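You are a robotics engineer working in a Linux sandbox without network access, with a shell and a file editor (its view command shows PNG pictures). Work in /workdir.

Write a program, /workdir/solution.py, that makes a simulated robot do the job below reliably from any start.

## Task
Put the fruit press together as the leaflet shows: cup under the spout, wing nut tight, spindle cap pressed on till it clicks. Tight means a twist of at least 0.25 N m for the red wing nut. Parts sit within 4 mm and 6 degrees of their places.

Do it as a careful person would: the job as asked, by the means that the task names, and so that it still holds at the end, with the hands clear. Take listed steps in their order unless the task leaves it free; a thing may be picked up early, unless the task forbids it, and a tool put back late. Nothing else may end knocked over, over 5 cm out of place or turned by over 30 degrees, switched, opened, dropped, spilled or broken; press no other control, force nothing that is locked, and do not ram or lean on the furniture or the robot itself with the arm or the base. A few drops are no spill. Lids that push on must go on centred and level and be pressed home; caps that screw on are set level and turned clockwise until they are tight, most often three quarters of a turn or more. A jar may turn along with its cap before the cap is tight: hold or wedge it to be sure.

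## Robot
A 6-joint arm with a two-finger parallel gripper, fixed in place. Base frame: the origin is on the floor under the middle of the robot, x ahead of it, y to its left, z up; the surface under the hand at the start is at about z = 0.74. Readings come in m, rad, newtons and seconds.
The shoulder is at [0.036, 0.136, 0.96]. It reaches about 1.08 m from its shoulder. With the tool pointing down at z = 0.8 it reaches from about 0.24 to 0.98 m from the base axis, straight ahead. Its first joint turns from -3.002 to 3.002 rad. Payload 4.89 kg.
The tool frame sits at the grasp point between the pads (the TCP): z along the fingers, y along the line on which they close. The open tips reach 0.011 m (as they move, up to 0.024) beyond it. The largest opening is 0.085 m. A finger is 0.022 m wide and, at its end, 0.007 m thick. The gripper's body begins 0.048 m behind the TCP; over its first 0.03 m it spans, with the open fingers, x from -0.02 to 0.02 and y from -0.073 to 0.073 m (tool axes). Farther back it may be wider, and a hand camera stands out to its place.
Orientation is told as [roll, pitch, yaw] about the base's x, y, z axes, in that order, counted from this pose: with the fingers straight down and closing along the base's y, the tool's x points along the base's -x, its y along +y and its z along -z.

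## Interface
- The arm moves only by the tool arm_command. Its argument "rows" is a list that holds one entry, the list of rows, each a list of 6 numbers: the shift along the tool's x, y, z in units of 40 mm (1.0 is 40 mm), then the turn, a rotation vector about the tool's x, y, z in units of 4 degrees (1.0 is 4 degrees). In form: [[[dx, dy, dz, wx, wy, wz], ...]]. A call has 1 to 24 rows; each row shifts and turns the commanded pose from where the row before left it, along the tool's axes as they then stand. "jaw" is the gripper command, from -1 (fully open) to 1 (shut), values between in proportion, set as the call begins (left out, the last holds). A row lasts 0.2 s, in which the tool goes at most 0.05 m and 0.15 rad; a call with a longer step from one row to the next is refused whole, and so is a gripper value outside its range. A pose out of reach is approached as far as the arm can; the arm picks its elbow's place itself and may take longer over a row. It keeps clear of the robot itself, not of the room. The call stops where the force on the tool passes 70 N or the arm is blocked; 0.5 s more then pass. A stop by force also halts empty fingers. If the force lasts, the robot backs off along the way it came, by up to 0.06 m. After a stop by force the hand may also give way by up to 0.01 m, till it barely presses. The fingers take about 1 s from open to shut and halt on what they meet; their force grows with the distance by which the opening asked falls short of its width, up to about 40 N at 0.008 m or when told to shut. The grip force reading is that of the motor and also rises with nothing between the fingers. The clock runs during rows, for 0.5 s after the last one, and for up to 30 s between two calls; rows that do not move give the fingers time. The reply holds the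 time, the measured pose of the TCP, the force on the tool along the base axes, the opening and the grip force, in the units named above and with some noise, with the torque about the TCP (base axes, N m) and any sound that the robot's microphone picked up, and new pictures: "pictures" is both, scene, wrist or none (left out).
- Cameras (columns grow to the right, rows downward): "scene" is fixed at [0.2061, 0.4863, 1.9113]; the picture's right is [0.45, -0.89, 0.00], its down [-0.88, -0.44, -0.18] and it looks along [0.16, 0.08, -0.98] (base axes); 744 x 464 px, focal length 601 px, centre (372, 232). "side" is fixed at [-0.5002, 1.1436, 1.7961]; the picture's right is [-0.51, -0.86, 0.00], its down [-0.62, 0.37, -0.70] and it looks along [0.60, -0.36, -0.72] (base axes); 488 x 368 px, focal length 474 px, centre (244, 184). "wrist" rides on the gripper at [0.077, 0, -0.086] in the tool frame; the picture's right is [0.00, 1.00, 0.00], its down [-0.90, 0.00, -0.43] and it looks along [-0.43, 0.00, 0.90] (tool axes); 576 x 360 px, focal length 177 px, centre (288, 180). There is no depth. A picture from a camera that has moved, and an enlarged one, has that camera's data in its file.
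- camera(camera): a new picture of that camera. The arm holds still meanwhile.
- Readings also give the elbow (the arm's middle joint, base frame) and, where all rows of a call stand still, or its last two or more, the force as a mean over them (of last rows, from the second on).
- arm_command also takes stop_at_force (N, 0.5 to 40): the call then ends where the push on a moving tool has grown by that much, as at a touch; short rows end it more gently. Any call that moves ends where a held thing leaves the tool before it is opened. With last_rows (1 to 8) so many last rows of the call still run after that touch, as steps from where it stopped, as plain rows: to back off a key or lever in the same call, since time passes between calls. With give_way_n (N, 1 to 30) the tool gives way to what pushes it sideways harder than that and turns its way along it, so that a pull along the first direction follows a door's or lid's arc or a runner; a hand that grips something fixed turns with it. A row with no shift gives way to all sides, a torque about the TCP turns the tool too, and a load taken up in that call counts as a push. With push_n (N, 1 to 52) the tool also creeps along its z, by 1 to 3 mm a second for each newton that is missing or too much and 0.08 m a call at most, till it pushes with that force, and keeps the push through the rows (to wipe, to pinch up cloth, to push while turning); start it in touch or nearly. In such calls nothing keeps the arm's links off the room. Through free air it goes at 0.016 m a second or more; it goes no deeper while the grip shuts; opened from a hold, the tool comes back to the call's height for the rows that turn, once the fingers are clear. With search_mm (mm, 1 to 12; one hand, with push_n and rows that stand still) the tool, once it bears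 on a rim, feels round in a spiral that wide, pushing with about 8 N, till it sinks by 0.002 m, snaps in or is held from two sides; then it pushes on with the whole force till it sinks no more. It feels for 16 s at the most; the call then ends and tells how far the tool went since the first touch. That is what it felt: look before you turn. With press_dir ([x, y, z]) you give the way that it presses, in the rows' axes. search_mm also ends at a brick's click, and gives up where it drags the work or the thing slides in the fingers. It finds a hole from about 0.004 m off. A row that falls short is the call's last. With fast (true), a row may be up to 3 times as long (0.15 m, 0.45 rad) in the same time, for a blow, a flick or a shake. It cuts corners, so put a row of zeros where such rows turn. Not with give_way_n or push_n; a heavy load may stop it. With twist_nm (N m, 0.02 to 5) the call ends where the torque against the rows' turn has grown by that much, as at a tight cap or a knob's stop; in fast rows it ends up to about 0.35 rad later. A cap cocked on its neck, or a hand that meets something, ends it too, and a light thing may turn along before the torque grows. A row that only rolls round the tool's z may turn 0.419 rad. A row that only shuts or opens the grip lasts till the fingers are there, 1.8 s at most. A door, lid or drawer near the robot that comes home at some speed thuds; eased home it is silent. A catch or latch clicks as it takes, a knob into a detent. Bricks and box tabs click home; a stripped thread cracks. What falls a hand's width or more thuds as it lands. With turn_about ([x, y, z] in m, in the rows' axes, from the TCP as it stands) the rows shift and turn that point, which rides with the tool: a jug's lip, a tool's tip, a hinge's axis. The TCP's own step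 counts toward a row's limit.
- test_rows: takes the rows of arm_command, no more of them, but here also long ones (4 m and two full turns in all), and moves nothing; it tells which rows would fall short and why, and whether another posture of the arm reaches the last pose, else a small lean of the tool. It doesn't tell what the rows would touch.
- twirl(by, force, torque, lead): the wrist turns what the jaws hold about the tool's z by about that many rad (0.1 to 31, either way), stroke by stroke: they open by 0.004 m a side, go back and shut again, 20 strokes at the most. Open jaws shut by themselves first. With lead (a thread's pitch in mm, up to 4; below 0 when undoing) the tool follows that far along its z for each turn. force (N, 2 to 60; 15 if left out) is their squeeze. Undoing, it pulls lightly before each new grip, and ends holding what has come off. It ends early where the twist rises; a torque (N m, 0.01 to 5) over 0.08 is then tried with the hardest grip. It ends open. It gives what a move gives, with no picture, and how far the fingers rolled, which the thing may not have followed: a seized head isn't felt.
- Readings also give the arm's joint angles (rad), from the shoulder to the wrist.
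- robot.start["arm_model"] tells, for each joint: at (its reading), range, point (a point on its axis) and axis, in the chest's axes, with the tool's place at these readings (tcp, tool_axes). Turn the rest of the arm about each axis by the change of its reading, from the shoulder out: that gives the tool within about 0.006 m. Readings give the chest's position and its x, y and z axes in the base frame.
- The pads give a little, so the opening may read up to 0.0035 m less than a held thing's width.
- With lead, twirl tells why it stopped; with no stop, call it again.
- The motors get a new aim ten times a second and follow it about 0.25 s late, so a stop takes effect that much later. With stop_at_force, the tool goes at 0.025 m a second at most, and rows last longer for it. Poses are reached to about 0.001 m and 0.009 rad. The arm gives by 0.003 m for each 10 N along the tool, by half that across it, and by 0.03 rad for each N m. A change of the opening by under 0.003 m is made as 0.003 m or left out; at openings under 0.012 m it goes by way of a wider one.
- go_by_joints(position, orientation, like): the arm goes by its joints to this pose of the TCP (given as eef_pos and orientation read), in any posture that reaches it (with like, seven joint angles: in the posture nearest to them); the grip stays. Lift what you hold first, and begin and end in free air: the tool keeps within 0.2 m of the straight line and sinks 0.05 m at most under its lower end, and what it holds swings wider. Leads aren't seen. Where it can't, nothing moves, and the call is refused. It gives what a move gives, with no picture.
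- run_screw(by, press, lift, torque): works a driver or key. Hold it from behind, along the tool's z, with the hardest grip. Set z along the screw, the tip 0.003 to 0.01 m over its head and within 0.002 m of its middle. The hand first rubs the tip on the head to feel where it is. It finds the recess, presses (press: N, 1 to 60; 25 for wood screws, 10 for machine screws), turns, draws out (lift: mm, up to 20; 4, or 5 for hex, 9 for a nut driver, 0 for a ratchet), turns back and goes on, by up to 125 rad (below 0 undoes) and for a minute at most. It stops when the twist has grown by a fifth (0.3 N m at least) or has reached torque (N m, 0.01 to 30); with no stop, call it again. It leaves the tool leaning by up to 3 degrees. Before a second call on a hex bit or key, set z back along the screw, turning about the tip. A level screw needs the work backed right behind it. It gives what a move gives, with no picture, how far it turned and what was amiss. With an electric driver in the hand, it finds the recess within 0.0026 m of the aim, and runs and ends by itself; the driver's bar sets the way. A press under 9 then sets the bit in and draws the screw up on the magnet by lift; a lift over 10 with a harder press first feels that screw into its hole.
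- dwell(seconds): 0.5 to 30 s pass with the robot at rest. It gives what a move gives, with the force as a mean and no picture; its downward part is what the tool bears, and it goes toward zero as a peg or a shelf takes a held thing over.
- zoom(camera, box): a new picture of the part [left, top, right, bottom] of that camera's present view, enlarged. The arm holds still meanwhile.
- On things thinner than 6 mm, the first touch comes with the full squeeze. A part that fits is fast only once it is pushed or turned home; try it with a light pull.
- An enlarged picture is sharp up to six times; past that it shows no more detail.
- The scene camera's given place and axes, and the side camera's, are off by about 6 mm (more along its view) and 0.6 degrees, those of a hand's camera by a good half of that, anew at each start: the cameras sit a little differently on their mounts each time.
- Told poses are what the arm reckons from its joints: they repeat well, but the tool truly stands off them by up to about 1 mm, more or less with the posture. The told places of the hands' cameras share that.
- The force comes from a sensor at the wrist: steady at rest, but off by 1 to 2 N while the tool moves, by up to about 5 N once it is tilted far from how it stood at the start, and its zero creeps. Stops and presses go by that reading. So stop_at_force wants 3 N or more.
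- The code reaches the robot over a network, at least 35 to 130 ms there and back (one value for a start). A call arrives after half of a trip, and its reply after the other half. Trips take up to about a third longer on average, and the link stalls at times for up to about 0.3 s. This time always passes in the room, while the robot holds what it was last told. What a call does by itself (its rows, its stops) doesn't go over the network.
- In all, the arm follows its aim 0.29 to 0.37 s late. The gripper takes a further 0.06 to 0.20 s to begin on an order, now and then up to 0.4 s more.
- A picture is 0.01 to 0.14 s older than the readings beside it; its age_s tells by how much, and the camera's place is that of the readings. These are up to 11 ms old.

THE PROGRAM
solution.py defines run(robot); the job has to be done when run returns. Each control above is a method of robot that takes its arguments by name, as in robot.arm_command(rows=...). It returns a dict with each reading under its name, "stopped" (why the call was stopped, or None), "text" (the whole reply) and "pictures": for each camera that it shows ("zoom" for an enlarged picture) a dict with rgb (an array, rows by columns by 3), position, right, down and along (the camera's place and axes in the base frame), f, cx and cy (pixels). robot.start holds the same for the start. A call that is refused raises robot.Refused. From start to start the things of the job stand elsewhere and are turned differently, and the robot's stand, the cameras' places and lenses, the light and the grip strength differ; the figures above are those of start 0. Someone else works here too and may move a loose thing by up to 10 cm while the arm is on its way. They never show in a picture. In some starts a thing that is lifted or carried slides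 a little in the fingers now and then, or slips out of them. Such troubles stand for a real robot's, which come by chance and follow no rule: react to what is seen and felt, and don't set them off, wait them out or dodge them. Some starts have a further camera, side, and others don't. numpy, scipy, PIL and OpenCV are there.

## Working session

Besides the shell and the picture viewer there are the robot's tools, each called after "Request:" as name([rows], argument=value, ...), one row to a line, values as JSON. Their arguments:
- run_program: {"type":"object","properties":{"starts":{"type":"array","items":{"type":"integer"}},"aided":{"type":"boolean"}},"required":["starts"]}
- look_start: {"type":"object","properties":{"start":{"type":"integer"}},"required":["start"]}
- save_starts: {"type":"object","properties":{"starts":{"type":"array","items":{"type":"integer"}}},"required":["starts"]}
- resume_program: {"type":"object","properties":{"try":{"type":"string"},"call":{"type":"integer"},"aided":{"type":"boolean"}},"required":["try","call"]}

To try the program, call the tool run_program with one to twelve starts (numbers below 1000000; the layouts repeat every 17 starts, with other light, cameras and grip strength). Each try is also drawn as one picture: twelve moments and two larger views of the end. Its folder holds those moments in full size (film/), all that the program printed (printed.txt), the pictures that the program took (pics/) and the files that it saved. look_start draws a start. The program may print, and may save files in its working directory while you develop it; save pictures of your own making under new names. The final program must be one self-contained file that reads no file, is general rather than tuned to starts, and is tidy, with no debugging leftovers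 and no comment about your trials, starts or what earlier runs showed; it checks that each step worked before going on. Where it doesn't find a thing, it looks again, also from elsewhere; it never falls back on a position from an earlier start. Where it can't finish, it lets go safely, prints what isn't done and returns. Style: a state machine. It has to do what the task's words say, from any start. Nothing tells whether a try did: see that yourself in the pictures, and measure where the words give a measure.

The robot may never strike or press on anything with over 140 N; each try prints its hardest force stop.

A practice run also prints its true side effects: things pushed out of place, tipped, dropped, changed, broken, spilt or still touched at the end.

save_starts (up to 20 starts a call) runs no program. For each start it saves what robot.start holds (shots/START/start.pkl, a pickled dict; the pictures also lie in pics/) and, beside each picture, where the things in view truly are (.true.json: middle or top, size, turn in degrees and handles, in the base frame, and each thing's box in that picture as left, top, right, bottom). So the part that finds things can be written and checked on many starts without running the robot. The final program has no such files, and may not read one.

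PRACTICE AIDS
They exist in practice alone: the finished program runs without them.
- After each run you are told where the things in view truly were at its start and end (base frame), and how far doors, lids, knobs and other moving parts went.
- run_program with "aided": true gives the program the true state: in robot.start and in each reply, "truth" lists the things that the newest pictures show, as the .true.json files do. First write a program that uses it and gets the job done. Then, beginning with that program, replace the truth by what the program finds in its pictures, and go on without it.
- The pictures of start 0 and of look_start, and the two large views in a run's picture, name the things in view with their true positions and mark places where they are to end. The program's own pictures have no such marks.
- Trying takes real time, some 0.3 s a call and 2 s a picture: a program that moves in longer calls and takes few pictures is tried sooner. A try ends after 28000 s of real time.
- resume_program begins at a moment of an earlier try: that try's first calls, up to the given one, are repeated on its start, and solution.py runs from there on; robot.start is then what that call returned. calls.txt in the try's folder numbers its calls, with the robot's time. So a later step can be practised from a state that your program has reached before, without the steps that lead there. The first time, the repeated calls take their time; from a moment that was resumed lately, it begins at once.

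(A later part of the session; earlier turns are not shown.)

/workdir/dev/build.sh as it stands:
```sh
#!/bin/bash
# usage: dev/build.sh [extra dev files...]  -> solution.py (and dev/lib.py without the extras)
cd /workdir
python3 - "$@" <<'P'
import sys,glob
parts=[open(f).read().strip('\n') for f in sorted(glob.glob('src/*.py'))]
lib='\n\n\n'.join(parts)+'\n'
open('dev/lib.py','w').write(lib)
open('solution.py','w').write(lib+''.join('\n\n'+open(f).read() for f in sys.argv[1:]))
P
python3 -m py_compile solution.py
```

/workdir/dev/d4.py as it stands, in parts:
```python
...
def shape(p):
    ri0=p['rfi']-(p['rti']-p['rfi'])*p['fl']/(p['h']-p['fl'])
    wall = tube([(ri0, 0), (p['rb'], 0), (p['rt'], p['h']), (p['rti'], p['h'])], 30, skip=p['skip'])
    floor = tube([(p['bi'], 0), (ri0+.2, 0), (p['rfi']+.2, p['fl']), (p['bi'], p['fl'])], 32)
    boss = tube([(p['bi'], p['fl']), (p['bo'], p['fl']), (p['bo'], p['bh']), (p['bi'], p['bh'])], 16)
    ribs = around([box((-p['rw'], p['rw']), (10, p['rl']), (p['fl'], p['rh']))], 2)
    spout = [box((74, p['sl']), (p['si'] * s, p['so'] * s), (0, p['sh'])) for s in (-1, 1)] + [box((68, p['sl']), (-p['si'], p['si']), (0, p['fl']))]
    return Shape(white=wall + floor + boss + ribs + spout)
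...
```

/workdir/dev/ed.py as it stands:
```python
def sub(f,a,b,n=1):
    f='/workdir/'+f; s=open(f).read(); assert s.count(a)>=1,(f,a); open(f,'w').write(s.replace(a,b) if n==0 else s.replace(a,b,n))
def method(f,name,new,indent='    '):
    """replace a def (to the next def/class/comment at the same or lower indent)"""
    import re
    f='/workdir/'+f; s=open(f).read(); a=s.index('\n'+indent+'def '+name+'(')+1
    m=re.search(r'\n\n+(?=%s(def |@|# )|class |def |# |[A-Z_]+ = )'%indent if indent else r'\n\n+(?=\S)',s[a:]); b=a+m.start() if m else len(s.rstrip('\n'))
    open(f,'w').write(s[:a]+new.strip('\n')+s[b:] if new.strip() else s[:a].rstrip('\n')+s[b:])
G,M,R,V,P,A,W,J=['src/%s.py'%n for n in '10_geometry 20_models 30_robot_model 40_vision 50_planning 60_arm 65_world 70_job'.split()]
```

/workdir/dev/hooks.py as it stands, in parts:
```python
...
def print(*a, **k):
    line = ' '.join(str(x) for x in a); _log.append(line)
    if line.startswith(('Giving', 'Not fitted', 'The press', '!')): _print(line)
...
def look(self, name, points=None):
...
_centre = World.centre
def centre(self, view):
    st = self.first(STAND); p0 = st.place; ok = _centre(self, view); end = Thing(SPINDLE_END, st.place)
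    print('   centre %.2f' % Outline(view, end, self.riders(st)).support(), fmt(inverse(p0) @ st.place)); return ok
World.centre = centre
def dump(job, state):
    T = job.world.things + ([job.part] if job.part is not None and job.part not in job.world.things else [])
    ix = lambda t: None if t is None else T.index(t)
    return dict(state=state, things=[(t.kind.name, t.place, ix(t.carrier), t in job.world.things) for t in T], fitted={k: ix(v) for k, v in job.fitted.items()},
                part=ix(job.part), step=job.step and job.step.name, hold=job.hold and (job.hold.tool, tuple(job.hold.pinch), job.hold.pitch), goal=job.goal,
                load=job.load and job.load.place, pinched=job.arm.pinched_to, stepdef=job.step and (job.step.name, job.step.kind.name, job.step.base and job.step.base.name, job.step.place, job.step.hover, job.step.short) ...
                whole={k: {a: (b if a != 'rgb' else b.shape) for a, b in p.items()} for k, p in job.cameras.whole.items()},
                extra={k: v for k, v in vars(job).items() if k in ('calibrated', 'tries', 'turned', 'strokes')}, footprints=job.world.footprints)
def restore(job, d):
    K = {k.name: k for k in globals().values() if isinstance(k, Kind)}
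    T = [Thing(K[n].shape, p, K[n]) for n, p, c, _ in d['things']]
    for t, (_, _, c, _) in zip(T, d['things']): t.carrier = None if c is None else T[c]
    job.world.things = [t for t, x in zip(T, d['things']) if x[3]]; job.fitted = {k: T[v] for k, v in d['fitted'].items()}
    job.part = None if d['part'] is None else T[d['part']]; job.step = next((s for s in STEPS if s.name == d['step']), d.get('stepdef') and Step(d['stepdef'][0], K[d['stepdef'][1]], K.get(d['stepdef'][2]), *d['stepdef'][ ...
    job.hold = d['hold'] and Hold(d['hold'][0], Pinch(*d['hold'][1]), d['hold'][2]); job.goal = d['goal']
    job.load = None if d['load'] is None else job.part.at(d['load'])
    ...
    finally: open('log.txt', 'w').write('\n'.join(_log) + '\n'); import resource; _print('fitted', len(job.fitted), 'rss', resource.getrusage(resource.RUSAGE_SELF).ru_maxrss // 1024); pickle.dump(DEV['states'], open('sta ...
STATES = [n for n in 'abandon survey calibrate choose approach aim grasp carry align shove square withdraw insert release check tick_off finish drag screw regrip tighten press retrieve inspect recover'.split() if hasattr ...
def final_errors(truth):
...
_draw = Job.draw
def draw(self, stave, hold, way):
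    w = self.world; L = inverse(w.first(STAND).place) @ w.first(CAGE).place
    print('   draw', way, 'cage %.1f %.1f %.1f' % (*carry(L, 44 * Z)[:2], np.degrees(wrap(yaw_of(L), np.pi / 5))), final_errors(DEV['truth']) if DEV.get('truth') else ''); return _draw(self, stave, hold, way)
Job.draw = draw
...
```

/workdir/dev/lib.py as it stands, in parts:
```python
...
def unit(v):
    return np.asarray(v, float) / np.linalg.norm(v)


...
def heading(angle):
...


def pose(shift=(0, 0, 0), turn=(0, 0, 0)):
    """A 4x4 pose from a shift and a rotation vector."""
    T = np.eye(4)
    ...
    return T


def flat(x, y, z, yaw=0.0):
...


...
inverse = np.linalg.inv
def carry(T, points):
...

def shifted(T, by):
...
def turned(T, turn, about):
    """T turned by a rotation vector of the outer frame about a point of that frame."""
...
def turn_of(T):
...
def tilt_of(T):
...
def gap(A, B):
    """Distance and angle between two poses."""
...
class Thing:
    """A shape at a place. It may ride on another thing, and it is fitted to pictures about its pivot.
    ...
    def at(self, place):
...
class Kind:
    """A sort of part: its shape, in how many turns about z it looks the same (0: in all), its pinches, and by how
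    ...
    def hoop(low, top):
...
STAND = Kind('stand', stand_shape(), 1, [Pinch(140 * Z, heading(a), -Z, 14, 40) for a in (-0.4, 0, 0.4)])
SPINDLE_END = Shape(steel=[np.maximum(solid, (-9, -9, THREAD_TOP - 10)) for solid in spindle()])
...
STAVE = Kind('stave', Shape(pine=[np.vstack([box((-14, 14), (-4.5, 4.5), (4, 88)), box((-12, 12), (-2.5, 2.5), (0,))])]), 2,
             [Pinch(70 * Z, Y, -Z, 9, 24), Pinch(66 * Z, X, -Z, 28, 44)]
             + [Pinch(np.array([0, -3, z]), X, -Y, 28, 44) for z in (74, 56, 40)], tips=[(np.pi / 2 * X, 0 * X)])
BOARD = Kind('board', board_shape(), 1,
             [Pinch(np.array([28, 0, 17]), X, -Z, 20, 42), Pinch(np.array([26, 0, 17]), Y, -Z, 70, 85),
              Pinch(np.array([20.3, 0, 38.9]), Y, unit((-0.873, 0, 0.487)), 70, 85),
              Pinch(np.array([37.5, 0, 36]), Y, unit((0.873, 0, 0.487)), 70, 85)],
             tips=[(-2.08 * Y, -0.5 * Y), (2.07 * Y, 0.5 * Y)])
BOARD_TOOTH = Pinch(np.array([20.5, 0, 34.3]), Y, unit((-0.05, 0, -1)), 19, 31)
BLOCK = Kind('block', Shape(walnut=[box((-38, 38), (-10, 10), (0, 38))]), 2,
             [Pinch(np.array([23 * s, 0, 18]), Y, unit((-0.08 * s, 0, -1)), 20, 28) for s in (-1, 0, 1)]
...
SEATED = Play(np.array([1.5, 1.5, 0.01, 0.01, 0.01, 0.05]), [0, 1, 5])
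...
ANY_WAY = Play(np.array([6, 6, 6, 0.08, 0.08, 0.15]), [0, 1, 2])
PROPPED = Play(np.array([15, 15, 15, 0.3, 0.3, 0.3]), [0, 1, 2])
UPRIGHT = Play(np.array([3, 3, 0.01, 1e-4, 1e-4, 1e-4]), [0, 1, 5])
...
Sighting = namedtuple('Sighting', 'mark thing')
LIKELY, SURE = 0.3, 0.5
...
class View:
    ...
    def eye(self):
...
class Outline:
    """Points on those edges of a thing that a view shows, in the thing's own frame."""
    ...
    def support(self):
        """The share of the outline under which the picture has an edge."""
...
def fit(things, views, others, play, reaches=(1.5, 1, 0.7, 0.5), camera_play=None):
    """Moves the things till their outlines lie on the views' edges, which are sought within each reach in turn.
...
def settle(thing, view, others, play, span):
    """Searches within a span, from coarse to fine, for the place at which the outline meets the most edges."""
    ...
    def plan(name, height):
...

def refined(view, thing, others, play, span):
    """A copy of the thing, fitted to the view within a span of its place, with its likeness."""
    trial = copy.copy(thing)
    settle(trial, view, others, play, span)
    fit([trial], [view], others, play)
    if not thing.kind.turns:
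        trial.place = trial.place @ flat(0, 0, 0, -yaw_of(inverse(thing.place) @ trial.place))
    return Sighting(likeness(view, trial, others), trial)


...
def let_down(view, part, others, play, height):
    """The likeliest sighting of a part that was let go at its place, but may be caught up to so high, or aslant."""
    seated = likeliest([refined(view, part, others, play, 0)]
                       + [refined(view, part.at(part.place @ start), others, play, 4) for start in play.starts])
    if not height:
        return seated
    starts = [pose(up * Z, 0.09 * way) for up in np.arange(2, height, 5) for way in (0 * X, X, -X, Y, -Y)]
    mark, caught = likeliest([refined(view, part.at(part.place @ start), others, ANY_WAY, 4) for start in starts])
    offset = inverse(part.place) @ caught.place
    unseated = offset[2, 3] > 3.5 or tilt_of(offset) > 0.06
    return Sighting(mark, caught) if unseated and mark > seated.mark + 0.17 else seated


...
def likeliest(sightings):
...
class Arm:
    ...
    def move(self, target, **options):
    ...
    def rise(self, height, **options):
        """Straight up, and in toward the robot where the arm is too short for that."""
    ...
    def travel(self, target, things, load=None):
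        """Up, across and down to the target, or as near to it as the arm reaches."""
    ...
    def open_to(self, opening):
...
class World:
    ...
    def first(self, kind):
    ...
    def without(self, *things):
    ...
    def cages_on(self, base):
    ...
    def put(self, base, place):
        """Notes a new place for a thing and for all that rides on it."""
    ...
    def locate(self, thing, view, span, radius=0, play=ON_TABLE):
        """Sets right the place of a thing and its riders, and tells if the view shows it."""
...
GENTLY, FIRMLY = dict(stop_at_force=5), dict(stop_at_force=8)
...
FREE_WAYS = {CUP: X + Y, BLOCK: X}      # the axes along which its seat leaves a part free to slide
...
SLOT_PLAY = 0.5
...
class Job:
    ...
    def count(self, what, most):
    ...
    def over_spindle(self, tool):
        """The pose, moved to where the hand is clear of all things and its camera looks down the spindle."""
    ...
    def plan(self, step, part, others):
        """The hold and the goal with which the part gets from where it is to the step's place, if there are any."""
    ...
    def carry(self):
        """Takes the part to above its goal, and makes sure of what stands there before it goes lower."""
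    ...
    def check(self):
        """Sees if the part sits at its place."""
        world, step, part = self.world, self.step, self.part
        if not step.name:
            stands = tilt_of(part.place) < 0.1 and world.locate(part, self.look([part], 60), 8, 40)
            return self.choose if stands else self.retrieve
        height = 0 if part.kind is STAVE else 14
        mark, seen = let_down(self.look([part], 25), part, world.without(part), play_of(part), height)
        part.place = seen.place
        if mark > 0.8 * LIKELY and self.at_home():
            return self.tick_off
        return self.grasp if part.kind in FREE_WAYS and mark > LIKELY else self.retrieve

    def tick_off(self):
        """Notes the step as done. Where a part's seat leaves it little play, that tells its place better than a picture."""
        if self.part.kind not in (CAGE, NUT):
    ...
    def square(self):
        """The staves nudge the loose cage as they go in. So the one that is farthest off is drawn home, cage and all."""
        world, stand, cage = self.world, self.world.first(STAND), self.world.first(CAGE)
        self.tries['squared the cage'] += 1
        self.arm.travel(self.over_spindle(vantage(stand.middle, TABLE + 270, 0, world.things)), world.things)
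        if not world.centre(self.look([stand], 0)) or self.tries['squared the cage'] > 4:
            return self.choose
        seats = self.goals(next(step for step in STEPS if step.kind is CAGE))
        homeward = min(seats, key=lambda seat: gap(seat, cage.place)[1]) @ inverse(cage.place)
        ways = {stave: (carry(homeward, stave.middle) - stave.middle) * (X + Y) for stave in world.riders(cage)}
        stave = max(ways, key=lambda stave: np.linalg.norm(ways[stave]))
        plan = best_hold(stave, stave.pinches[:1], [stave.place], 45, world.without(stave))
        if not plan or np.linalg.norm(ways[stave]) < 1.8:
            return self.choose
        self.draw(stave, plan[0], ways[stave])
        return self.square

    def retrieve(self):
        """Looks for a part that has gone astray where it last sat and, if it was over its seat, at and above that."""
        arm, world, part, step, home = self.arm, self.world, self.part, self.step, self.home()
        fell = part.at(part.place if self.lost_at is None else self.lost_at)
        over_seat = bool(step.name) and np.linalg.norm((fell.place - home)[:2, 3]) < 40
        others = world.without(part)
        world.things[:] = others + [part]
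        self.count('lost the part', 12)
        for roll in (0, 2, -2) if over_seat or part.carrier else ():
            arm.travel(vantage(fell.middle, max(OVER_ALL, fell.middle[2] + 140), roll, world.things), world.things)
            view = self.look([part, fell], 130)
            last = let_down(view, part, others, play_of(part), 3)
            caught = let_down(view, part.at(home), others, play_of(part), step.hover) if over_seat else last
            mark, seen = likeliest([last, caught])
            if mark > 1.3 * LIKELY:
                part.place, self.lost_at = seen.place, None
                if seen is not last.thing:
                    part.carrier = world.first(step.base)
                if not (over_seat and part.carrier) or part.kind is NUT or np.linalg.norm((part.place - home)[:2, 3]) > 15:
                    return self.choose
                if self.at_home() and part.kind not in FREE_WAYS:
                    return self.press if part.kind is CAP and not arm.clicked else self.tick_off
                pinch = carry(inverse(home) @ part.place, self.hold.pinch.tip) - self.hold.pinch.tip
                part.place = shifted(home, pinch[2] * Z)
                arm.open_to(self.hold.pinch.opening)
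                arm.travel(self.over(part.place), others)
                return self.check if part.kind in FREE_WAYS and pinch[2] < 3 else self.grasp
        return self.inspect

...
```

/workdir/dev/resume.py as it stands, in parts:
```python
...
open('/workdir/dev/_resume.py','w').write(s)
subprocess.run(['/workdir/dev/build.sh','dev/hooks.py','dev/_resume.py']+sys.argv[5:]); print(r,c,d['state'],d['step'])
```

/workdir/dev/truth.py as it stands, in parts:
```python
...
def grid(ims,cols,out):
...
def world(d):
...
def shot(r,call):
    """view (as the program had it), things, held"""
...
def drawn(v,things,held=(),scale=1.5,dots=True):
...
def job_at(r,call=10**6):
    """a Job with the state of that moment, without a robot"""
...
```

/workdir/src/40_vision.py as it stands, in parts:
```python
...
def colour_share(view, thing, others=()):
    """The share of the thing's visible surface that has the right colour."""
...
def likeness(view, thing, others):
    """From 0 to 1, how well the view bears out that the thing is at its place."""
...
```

View /workdir/pics/m1.png

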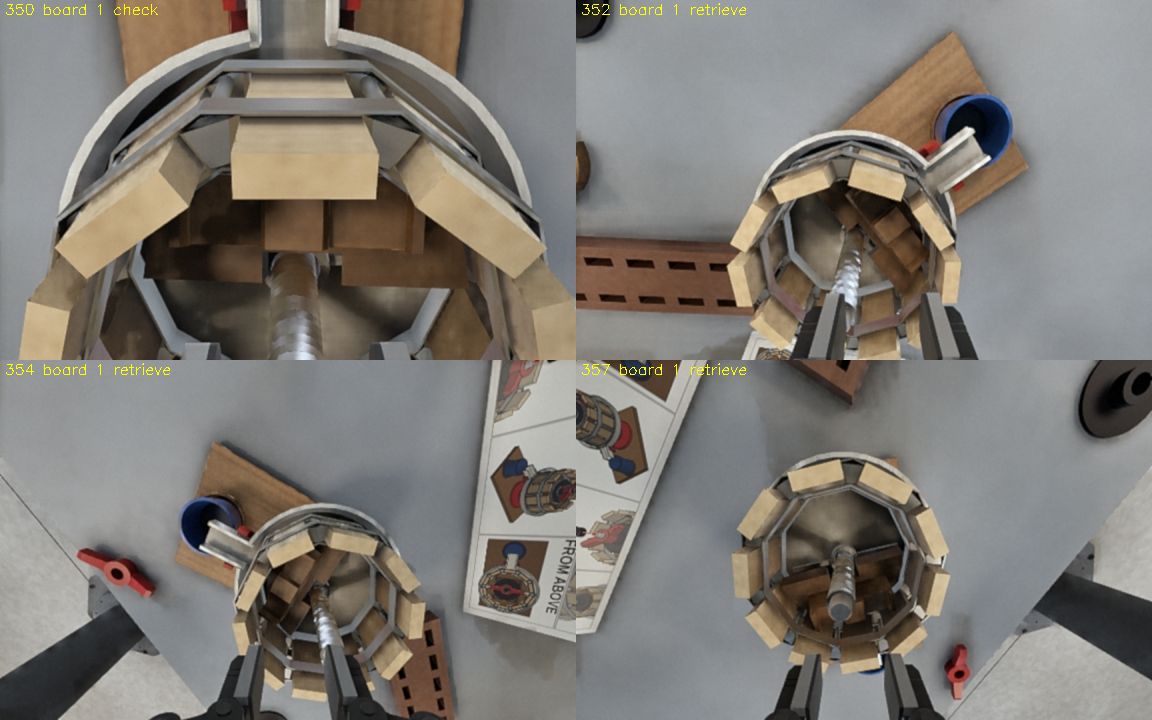

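```bash
cd /workdir/dev && cat > _e.py <<'E'
from ed import *
method(W,'centre','''
    def centre(self, view):
        """Sets the stand right by the end of its spindle, if that is about where it should be, and the cage on it."""
        def sighting(offset):
            end = Thing(SPINDLE_END, shifted(stand.place, offset))
            settle(end, view, riders, UPRIGHT, 1.5)
            fit([end], [view], riders, UPRIGHT, (1, 0.7, 0.5, 0.5))
            return Sighting(Outline(view, end, riders).support(), end)

        stand = self.first(STAND)
        riders = self.riders(stand)
        mark, end = likeliest([sighting(0 * X)] + [sighting(2 * heading(i * np.pi / 3)) for i in range(6)])
        if mark < 0.56:
            return False
        self.put(stand, shifted(stand.place, end.middle - carry(stand.place, SPINDLE_END.middle)))
        for cage in self.cages_on(stand):
            self.locate(cage, view, 4, play=SEATED)
        return True
''')
sub(M,"BLOCK = Kind('block'","BOARD_PROPS = [pose((-2.5, 0, 17), 0.33 * Y), pose((4, 0, -0.7), -0.28 * Y)]      # on the pan's boss, on the lower hoop\nBLOCK = Kind('block'")
sub(V,"""    mark, caught = likeliest([refined(view, part.at(part.place @ start), others, ANY_WAY, 4) for start in starts])
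""","""    starts += BOARD_PROPS if part.kind is BOARD else []
    mark, caught = likeliest([refined(view, part.at(part.place @ start), others, ANY_WAY, 4) for start in starts])
""")
method(J,'draw','''
    def draw(self, tool, pinch, way):
        """Feels its way down to that pose, pinches the fitted part there, draws it that way and lets go of it."""
        arm = self.arm
        arm.open_to(pinch.opening)
        arm.travel(shifted(tool, 43 * Z), self.world.things)
        self.cameras.look('wrist')
        arm.move(shifted(tool, 24 * Z), speed=50)
        arm.move(tool, **GENTLY)
        if gap(arm.tool, tool)[0] < 6:
            arm.open_to(pinch.width - 8)
            arm.move(shifted(arm.tool, way), speed=10, stop_at_force=12)
            arm.open_to(pinch.opening)
        arm.rise(43, speed=50)
''')
sub(J,"""        self.draw(stave, plan[0], ways[stave])
        return self.square
""","""        self.draw(stave.place @ plan[0].tool, plan[0].pinch, ways[stave] + SLOT_PLAY * unit(ways[stave]))
        world.put(cage, shifted(cage.place, ways[stave] / 2))
        return self.square

    def level(self):
        \"\"\"A board that has dropped into the basket may lie propped. It is drawn toward its seat till it falls flat.\"\"\"
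        part, home, tip = self.part, self.home(), self.hold.pinch.tip
        self.count('levelled the board', 5)
        offset = inverse(home) @ part.place
        reach = np.clip(carry(offset, tip) - tip, (0, -3, 0), (2.5, 3, np.inf))
        foot = part.shape.middle * (X + Y)
        way = (carry(home, foot) - carry(part.place, foot)) * (X + Y)
        self.draw(home @ pose(reach) @ self.hold.tool, self.hold.pinch, way + unit(way) + 0.7 * Z)
        part.place = home
        return self.check
""")
sub(J,"""        height = 0 if part.kind is STAVE else 14
""","""        if part.kind is BOARD:
            self.arm.travel(self.over_spindle(self.arm.tool), world.things)
        height = 0 if part.kind is STAVE else 14
""")
sub(J,"""            return self.tick_off
        return self.grasp if part.kind in FREE_WAYS and mark > LIKELY else self.retrieve
""","""            return self.tick_off
        if mark > LIKELY and part.kind is BOARD and tilt_of(part.place) > 0.08:
            return self.level
        return self.grasp if part.kind in FREE_WAYS and mark > LIKELY else self.retrieve
""")
sub(J,"""                pinch = carry(inverse(home) @ part.place, self.hold.pinch.tip) - self.hold.pinch.tip
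""","""                if part.kind is BOARD and tilt_of(part.place) > 0.08:
                    return self.level
                pinch = carry(inverse(home) @ part.place, self.hold.pinch.tip) - self.hold.pinch.tip
""")
H='dev/hooks.py'
sub(H,"shove square withdraw","shove square level withdraw")
sub(H,"def draw(self, stave, hold, way):","def draw(self, tool, pinch, way):")
sub(H,"return _draw(self, stave, hold, way)","return _draw(self, tool, pinch, way)")
E
python3 _e.py && cd .. && python3 dev/resume.py 044_start156 349 '' "DEV['stop']=lambda job,name: len(job.fitted)==14"
```

```text
/workdir/runs/044_start156 349 check board 1
```

Request:
resume_program(try="044_start156", call=349, aided=true)

```text
start 156: the program ran to its end; ended at 649 s after 2 calls; force stops 0; side effects: none; picture: runs/045_start156/film.png
truly, at the start (base frame, m): press stand middle [0.502, 0.672, 0.845], turned -86.0 degrees; blue juice cup middle [0.464, 0.444, 0.766], turned -51.0 degrees; white juice pan middle [0.29, 0.938, 0.751], turned -40.0 degrees; hoop cage middle [0.221, 0.714, 0.773], turned 138.0 degrees; stave middle [0.679, 0.58, 0.792], turned -47.0 degrees; stave middle [0.709, 0.547, 0.792], turned -47.0 degrees; stave middle [0.74, 0.514, 0.792], turned -47.0 degrees; stave middle [0.77, 0.481, 0.792], turned -47.0 degrees; stave middle [0.801, 0.448, 0.792], turned -47.0 degrees; stave middle [0.714, 0.613, 0.792], turned -47.0 degrees; stave middle [0.744, 0.58, 0.792], turned -47.0 degrees; stave middle [0.775, 0.547, 0.792], turned -47.0 degrees; stave middle [0.805, 0.514, 0.792], turned -47.0 degrees; stave middle [0.836, 0.48, 0.792], turned -47.0 degrees; half-round pressing board middle [0.623, 0.482, 0.761], turned -60.0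 degrees; pressing block middle [0.671, 0.186, 0.759], turned -117.0 degrees
truly, at the end (base frame, m): press stand middle [0.48, 0.645, 0.845], turned -97.0 degrees; blue juice cup middle [0.399, 0.654, 0.782], turned -95.0 degrees; white juice pan middle [0.505, 0.643, 0.831], turned -97.0 degrees; hoop cage middle [0.523, 0.64, 0.857], turned 118.0 degrees; stave middle [0.55, 0.697, 0.868], turned -26.0 degrees; stave middle [0.578, 0.67, 0.868], turned 118.0 degrees; stave middle [0.512, 0.701, 0.868], turned 10.0 degrees; stave middle [0.584, 0.632, 0.868], turned 83.0 degrees; stave middle [0.477, 0.683, 0.868], turned 46.0 degrees; stave middle [0.568, 0.598, 0.868], turned 46.0 degrees; stave middle [0.462, 0.649, 0.868], turned 82.0 degrees; stave middle [0.534, 0.58, 0.868], turned 10.0 degrees; stave middle [0.468, 0.611, 0.868], turned 118.0 degrees; stave middle [0.497, 0.585, 0.868], turned -26.0 degrees; half-round pressing board middle [0.493, 0.646, 0.853], turned 84.0 degrees; pressing block middle [0.671, 0.186, 0.759], turned -117.0 degrees
fitted 14 rss 131
```

```bash
cd /workdir && cat runs/045_start156/log.txt | cut -c1-330; cd dev; python3 ov.py 045_start156 349-400 2 1.0
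```

```text
board 1 CHECK #349-351 cpu1.6 board:0.33,0.32,0.32,0.32 dboard[2.4 -3.5 -0.2 | -0.2 -0.4 1.2] Tstand(1.4 -0.5 0.1 0 t0) Tcage(0.4 -0.9 0.0 0 t0) Tpan(-0.1 -2.0 0.0 -0 t0) Tboard(0.5 -0.6 4.8 -0 t19)
```

View /workdir/pics/m1.png

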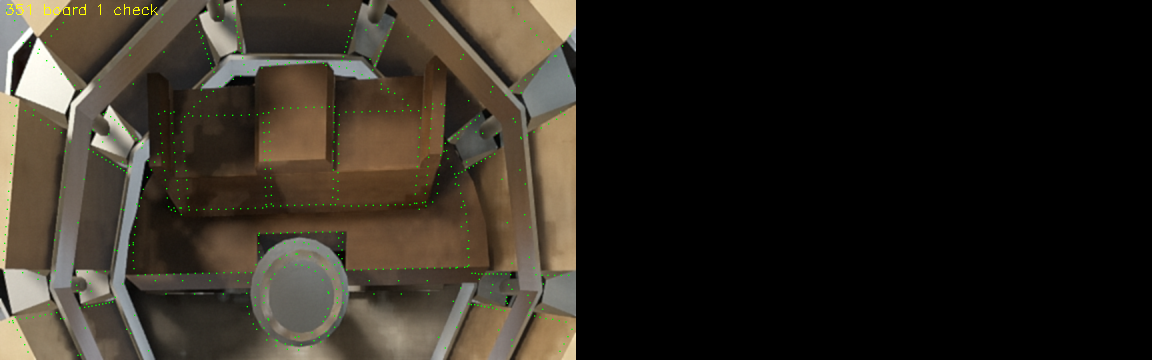

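```bash
cd /workdir/dev && cat > b7.py <<'E'
from truth import *
r='045_start156'; c=351
v=shot(r,c)[0]; j=job_at(r,349); part=j.part; home=j.home(); others=j.world.without(part); p=part.at(home)
print([t for t in v.d['truth'] if 'board' in t['name']])
def fm(T): L=inverse(home)@T; return '%s%s'%(L[:3,3].round(1),np.degrees(turn_of(L)).round(0))
ims=[]
def show(n,s):
    o=Outline(v,s.thing,others); print(n,'%.2f sup %.2f seen %.2f col %.2f'%(s.mark,o.support(),o.seen,colour_share(v,s.thing,others)),fm(s.thing.place)); ims.append(drawn(v,[s.thing],scale=1))
show('raw',Sighting(likeness(v,p.at(home@BOARD_PROPS[0]),others),p.at(home@BOARD_PROPS[0])))
show('seated',refined(v,p,others,SEATED,4))
for sp in (0,2,4,8):
    show('perch %d'%sp,refined(v,p.at(home@BOARD_PROPS[0]),others,ANY_WAY,sp))
grid(ims,2,'/workdir/pics/m1.png')
E
python3 b7.py; sed -n '/^def settle/,/^def surface/p' ../src/40_vision.py
```

```text
[{'name': 'half-round pressing board', 'centre': [0.493, 0.646, 0.853], 'size': [0.106, 0.051, 0.042], 'yaw': 84.0, 'tilt': 19, 'foot_top_z': [0.819, 0.886]}]
raw 0.21 sup 0.26 seen 0.95 col 0.64 [-2.5  0.  17. ][-0. 19.  0.]
seated 0.31 sup 0.36 seen 0.99 col 0.73 [ 2.4 -3.5 -0.2][-0. -0.  1.]
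perch 0 0.39 sup 0.48 seen 0.95 col 0.66 [-2.1 -0.6 15.7][ 1. 19.  1.]
perch 2 0.31 sup 0.38 seen 0.95 col 0.66 [-2.9 -1.5 18.2][-1. 19. -0.]
perch 4 0.32 sup 0.40 seen 0.94 col 0.66 [-2.9 -1.3 19.5][-1. 19. -0.]
perch 8 0.44 sup 0.54 seen 0.95 col 0.67 [-2.  -1.7 18.6][-0. 18.  1.]
def settle(thing, view, others, play, span):
    """Searches within a span, from coarse to fine, for the place at which the outline meets the most edges."""
    outline, spacing, scale = Outline(view, thing, others, most=200), span / 3, view.scale(thing)
    points = carry(inverse(thing.pivot), outline.points)
    grid = np.zeros((343, 6))
    grid[:, play.ways] = list(itertools.product(range(-3, 4), repeat=3))
    grid[:, 3:] /= max(40, np.linalg.norm(points, axis=1).max(initial=0))
    while len(points) >= 8 and spacing > max(0.4, 0.4 / scale):
        steps = spacing * grid
        moved = points @ Rotation.from_rotvec(-steps[:, 3:]).as_matrix() + steps[:, None, :3]
        edges = sample(view.edges(np.ceil(spacing * scale) / 2), view.project(carry(thing.place @ thing.pivot, moved)))
        merit = -((edges @ (1, -1j)) * (outline.pixels()[1] @ (1, 1j)) ** 2).real.mean(1)
        best = steps[np.argmax(merit - 1e-4 * np.linalg.norm(grid, axis=1))]
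        thing.place = thing.place @ thing.pivot @ pose(best[:3], best[3:]) @ inverse(thing.pivot)
        spacing /= 3


def surface(view, thing, others=(), most=60):
```

View /workdir/pics/m1.png

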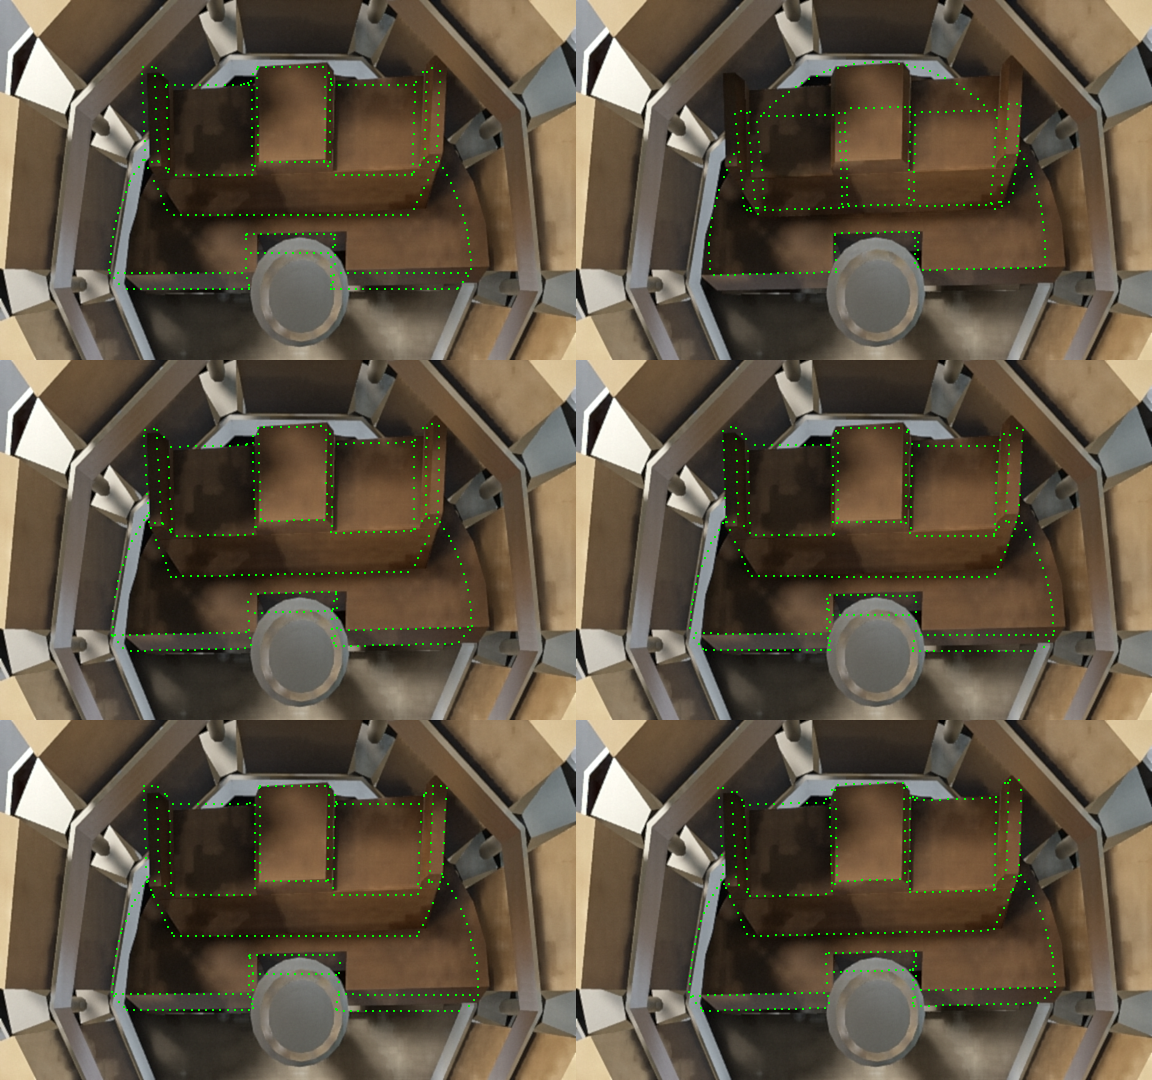

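```bash
cd /workdir/dev && cat > b8.py <<'E'
from truth import *
import time
def trial(v,p,others,place,reaches,play=PROPPED):
    t=p.at(place); fit([t],[v],others,play,reaches); return Sighting(likeness(v,t,others),t)
cases=[('045_start156',351,349),('044_start156',350,349),('044_start156',352,349),('044_start156',354,349),('044_start156',357,349)]
ims=[]
for r,c,s in cases:
    v=shot(r,c)[0]; j=job_at(r,s); part=j.part; home=j.home(); others=j.world.without(part); p=part.at(home)
    def fm(T): L=inverse(home)@T; return '%s%s'%(L[:3,3].round(1),np.degrees(turn_of(L)).round(0))
    print(r,c,'seated %.2f'%likeliest([refined(v,p,others,SEATED,0),refined(v,p,others,SEATED,4)]).mark)
    for nm,play in (('P',PROPPED),('A',ANY_WAY)):
      for R in ((6,4,3,2,1.5,1,.7,.5),(4,3,2,1.5,1,.7,.5)):
        t0=time.time(); S=[trial(v,p,others,turned(home@T,home[:3,:3]@(a*X),carry(home@T,36*Z)),R,play) for T in BOARD_PROPS for a in (0,.1,-.1)]
        b=likeliest(S); print('  ',nm,R[0],' '.join('%.2f'%s.mark for s in S),fm(b.thing.place),'%.1fs'%(time.time()-t0))
    ims.append(drawn(v,[b.thing],scale=1))
grid(ims,2,'/workdir/pics/m1.png')
E
python3 b8.py
```

```text
045_start156 351 seated 0.31
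   P 6 0.65 0.45 0.66 0.15 0.17 0.17 [-2.  -4.5 18. ][-6. 18.  0.] 0.7s
   P 4 0.49 0.31 0.66 0.15 0.15 0.16 [-2.  -4.6 18. ][-6. 18.  0.] 0.6s
   A 6 0.65 0.44 0.66 0.14 0.16 0.16 [-2.  -4.6 18. ][-6. 18.  0.] 0.7s
   A 4 0.50 0.31 0.66 0.14 0.15 0.16 [-2.  -4.6 18. ][-6. 18.  0.] 0.5s
044_start156 350 seated 0.23
   P 6 0.71 0.51 0.70 0.28 0.27 0.28 [-1.7 -4.5 18.3][-6. 18.  0.] 0.5s
   P 4 0.54 0.46 0.71 0.27 0.24 0.24 [-1.7 -4.5 18.3][-6. 18.  0.] 0.4s
   A 6 0.68 0.51 0.70 0.27 0.27 0.28 [-1.7 -4.5 18.3][-6. 18.  0.] 0.5s
   A 4 0.54 0.43 0.70 0.27 0.24 0.25 [-1.7 -4.5 18.2][-6. 18.  0.] 0.4s
044_start156 352 seated 0.29
   P 6 0.53 0.48 0.53 0.27 0.23 0.27 [-2.6 -4.1 18.2][-6. 19.  0.] 0.3s
   P 4 0.52 0.41 0.54 0.20 0.15 0.20 [-2.7 -4.1 18.3][-6. 19.  0.] 0.3s
   A 6 0.53 0.40 0.53 0.23 0.16 0.25 [-2.5 -3.8 18.5][-6. 19.  0.] 0.3s
   A 4 0.52 0.41 0.52 0.18 0.14 0.20 [-2.8 -4.3 18.1][-6. 19.  0.] 0.2s
044_start156 354 seated 0.20
   P 6 0.31 0.28 0.35 0.15 0.15 0.14 [-2.5 -5.9 20.5][-7. 19.  0.] 0.2s
   P 4 0.31 0.27 0.35 0.13 0.13 0.13 [-2.5 -5.9 20.5][-7. 19.  1.] 0.2s
   A 6 0.30 0.29 0.34 0.13 0.13 0.14 [-2.7 -5.5 19.8][-7. 19.  0.] 0.2s
   A 4 0.30 0.28 0.34 0.12 0.11 0.14 [-2.7 -5.4 19.8][-7. 19.  0.] 0.2s
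044_start156 357 seated 0.31
   P 6 0.52 0.41 0.52 0.27 0.19 0.26 [-2.3 -4.3 17.4][-6. 17.  0.] 0.3s
   P 4 0.41 0.37 0.51 0.15 0.20 0.27 [-2.3 -4.3 17.3][-6. 17.  0.] 0.2s
   A 6 0.51 0.37 0.52 0.27 0.20 0.28 [-2.3 -4.3 17.3][-6. 17.  0.] 0.2s
   A 4 0.42 0.36 0.52 0.19 0.20 0.25 [-2.3 -4.3 17.3][-6. 17.  0.] 0.2s
```

View /workdir/pics/m1.png

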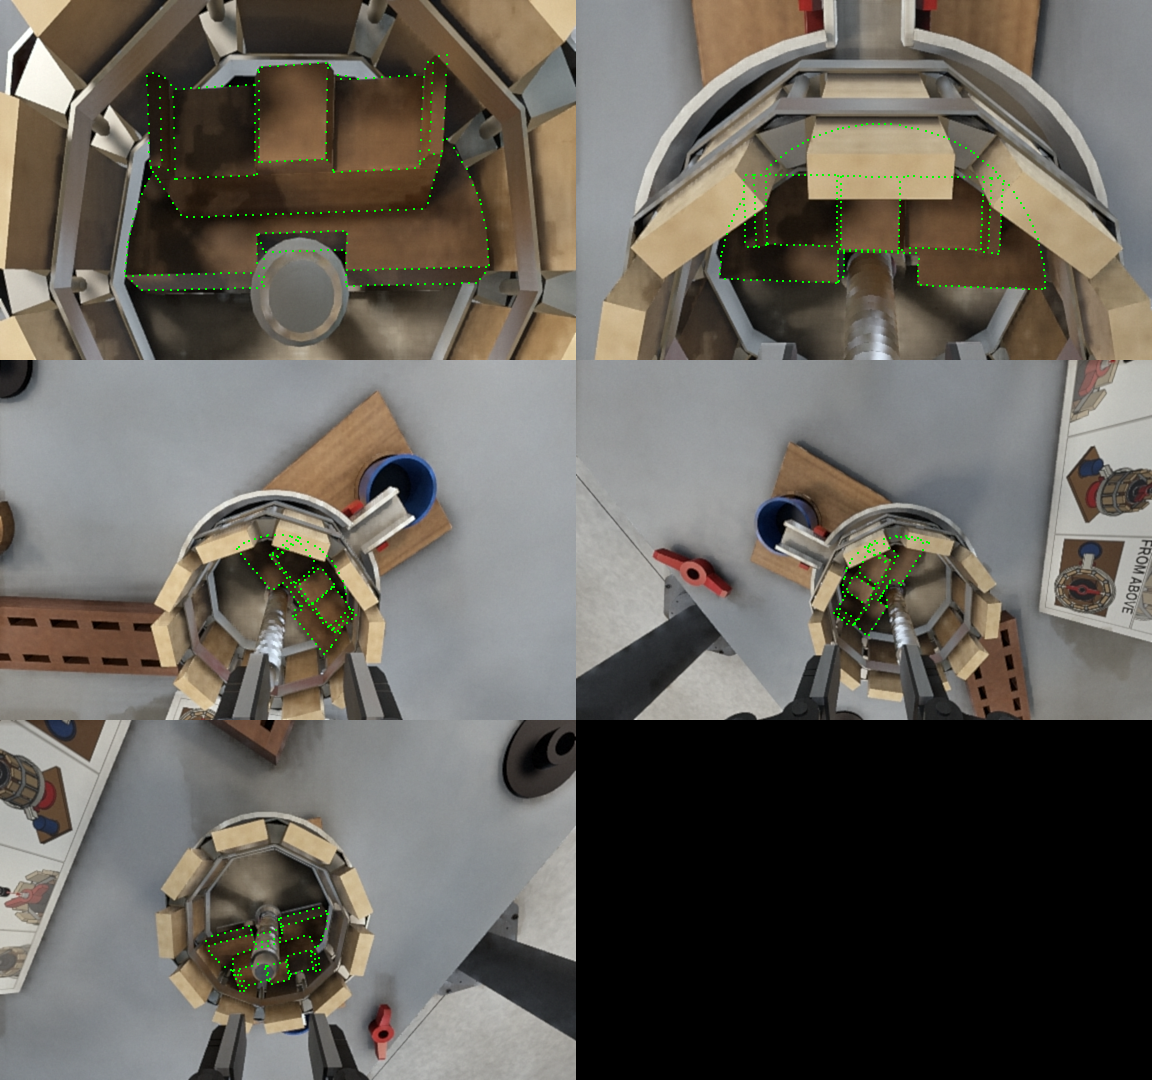

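```bash
cd /workdir/dev && cat > b9.py <<'E'
from truth import *
import time
def trial(v,p,others,place,reaches=(6,4,3,2,1.5,1,.7,.5),play=PROPPED):
    t=p.at(place); fit([t],[v],others,play,reaches); return Sighting(likeness(v,t,others),t)
cases=[('045_start156',351,349),('044_start156',350,349),('044_start156',352,349),('044_start156',357,349)]
for r in sorted(glob.glob('/workdir/runs/044_*')):
    S=pickle.load(open(r+'/views.pkl','rb'))
    cases+=[(r,c,c-1) for c in sorted(S) if S[c]['name'] in('board 1 check','board 2 check') and '156' not in r]
for r,c,s in cases:
    v=shot(r,c)[0]; j=job_at(r,s); part=j.part; home=j.home(); others=j.world.without(part); p=part.at(home)
    def fm(T): L=inverse(home)@T; return '%s%s'%(L[:3,3].round(1),np.degrees(turn_of(L)).round(0))
    mid=BOARD.shape.middle*(1,1,0)
    t0=time.time(); S=[trial(v,p,others,home@pose(8*Z)@turned(np.eye(4),w,mid)) for w in (.3*Y,-.3*Y,.15*X,-.15*X,.3*Y+.1*X,.3*Y-.1*X)]
    b=likeliest(S); print(r[-12:],c,'seated %.2f'%likeliest([refined(v,p,others,SEATED,0),refined(v,p,others,SEATED,4)]).mark,' '.join('%.2f'%s.mark for s in S),fm(b.thing.place),'%.1fs'%(time.time()-t0))
E
python3 b9.py
```

```text
045_start156 351 seated 0.31 0.31 0.23 0.23 0.19 0.27 0.25 [ 1.2 -2.8 16.4][-4. 12. -1.] 0.8s
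044_start156 350 seated 0.23 0.58 0.22 0.32 0.27 0.57 0.71 [-1.7 -4.5 18.3][-6. 18.  0.] 0.6s
044_start156 352 seated 0.29 0.53 0.24 0.20 0.23 0.51 0.54 [-2.1 -3.4 18.8][-6. 18. -0.] 0.3s
044_start156 357 seated 0.31 0.52 0.22 0.25 0.25 0.25 0.52 [-2.4 -4.2 17.6][-6. 17.  0.] 0.3s
044_start151 335 seated 0.30 0.20 0.12 0.29 0.10 0.28 0.31 [1.6 0.2 0.7][ 1. -1.  0.] 0.5s
044_start151 380 seated 0.73 0.35 0.36 0.50 0.38 0.33 0.32 [-0.5  0.1  6.4][ 4. -3.  1.] 0.7s
044_start152 334 seated 0.70 0.39 0.46 0.56 0.56 0.37 0.32 [0.3 0.6 3.1][ 7. -1.  2.] 0.6s
044_start152 378 seated 0.42 0.43 0.33 0.25 0.24 0.44 0.40 [-6.   1.2 12.6][ 5. 28. -2.] 0.6s
044_start153 346 seated 0.49 0.25 0.22 0.23 0.17 0.29 0.28 [-2.6  0.8  7.1][ 4. 23. -1.] 0.6s
044_start153 389 seated 0.55 0.34 0.27 0.37 0.30 0.25 0.24 [0.3 0.  5.3][ 6. -2.  2.] 0.6s
044_start154 365 seated 0.75 0.43 0.41 0.50 0.56 0.39 0.37 [-0.4 -0.1  5.7][-7. -1. -3.] 0.7s
044_start154 409 seated 0.39 0.27 0.30 0.25 0.19 0.27 0.27 [-6.1 -4.5 -3.5][ -4. -14.   4.] 0.6s
044_start155 366 seated 0.42 0.42 0.17 0.15 0.22 0.39 0.37 [1.7 0.5 1.2][ 0. -0. -0.] 0.6s
044_start155 412 seated 0.52 0.32 0.34 0.35 0.38 0.23 0.24 [0.5 0.  6.4][-7. -1. -2.] 0.6s
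044_start157 373 seated 0.33 0.21 0.16 0.14 0.17 0.19 0.20 [ 2.  -2.1  8.2][-3. 12.  1.] 0.5s
044_start157 416 seated 0.57 0.34 0.37 0.49 0.40 0.32 0.29 [0.5 0.3 5.3][ 6. -3.  1.] 0.7s
044_start163 354 seated 0.61 0.36 0.38 0.51 0.45 0.40 0.32 [0.1 1.1 6.3][ 7. -3.  2.] 0.7s
044_start163 456 seated 0.49 0.33 0.27 0.26 0.30 0.22 0.34 [-2.9 -0.4 18.9][-2. 30.  1.] 0.6s
```

```bash
cd /workdir/dev && cat > _e.py <<'E'
from ed import *
sub(M,"BOARD_PROPS = [pose((-2.5, 0, 17), 0.33 * Y), pose((4, 0, -0.7), -0.28 * Y)]      # on the pan's boss, on the lower hoop\n",
"""# How a board may lie propped in the basket: on the pan's boss, or with its arc or with one end on the lower hoop.
BOARD_PROPS = ([pose((-2, 4.5 * s, 18), (0.1 * s, 0.32, 0)) for s in (-1, 0, 1)] + [pose((4, 0, -0.7), -0.28 * Y)]
               + [pose((1, 2 * s, 7), 0.13 * s * X) for s in (-1, 1)])
""")
sub(V,"""    starts += BOARD_PROPS if part.kind is BOARD else []
    mark, caught = likeliest([refined(view, part.at(part.place @ start), others, ANY_WAY, 4) for start in starts])
""","""    sightings = [refined(view, part.at(part.place @ start), others, ANY_WAY, 4) for start in starts]
    if part.kind is BOARD:
        sightings += [refined(view, part.at(part.place @ prop), others, PROPPED, 0, (6, 4, 3, 2)) for prop in BOARD_PROPS]
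    mark, caught = likeliest(sightings)
""")
sub(V,"def refined(view, thing, others, play, span):","def refined(view, thing, others, play, span, coarse=()):")
sub(V,"""    fit([trial], [view], others, play)
    if not thing.kind.turns""","""    fit([trial], [view], others, play, (*coarse, 1.5, 1, 0.7, 0.5))
    if not thing.kind.turns""")
E
python3 _e.py && cd .. && python3 dev/resume.py 044_start156 349 '' "DEV['stop']=lambda job,name: len(job.fitted)==14"
```

```text
/workdir/runs/044_start156 349 check board 1
```

Request:
resume_program(try="044_start156", call=349, aided=true)

```text
start 156: the program ran to its end; ended at 721 s after 39 calls; force stops 0; side effects: none; picture: runs/046_start156/film.png
truly, at the start (base frame, m): press stand middle [0.502, 0.672, 0.845], turned -86.0 degrees; blue juice cup middle [0.464, 0.444, 0.766], turned -51.0 degrees; white juice pan middle [0.29, 0.938, 0.751], turned -40.0 degrees; hoop cage middle [0.221, 0.714, 0.773], turned 138.0 degrees; stave middle [0.679, 0.58, 0.792], turned -47.0 degrees; stave middle [0.709, 0.547, 0.792], turned -47.0 degrees; stave middle [0.74, 0.514, 0.792], turned -47.0 degrees; stave middle [0.77, 0.481, 0.792], turned -47.0 degrees; stave middle [0.801, 0.448, 0.792], turned -47.0 degrees; stave middle [0.714, 0.613, 0.792], turned -47.0 degrees; stave middle [0.744, 0.58, 0.792], turned -47.0 degrees; stave middle [0.775, 0.547, 0.792], turned -47.0 degrees; stave middle [0.805, 0.514, 0.792], turned -47.0 degrees; stave middle [0.836, 0.48, 0.792], turned -47.0 degrees; half-round pressing board middle [0.623, 0.482, 0.761], turned -60.0 degrees; pressing block middle [0.671, 0.186, 0.759], turned -117.0 degrees
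truly, at the end (base frame, m): press stand middle [0.48, 0.645, 0.845], turned -97.0 degrees; blue juice cup middle [0.399, 0.654, 0.782], turned -95.0 degrees; white juice pan middle [0.503, 0.643, 0.831], turned -97.0 degrees; hoop cage middle [0.52, 0.641, 0.857], turned 118.0 degrees; stave middle [0.547, 0.697, 0.868], turned -26.0 degrees; stave middle [0.575, 0.67, 0.868], turned 118.0 degrees; stave middle [0.509, 0.702, 0.868], turned 10.0 degrees; stave middle [0.582, 0.633, 0.868], turned 82.0 degrees; stave middle [0.475, 0.685, 0.868], turned 46.0 degrees; stave middle [0.565, 0.598, 0.868], turned 46.0 degrees; stave middle [0.459, 0.649, 0.868], turned 82.0 degrees; stave middle [0.531, 0.58, 0.868], turned 10.0 degrees; stave middle [0.465, 0.612, 0.868], turned 118.0 degrees; stave middle [0.493, 0.585, 0.868], turned -26.0 degrees; half-round pressing board middle [0.489, 0.643, 0.852], turned 87.0 degrees; pressing block middle [0.671, 0.186, 0.759], turned -117.0 degrees
fitted 14 rss 134
```

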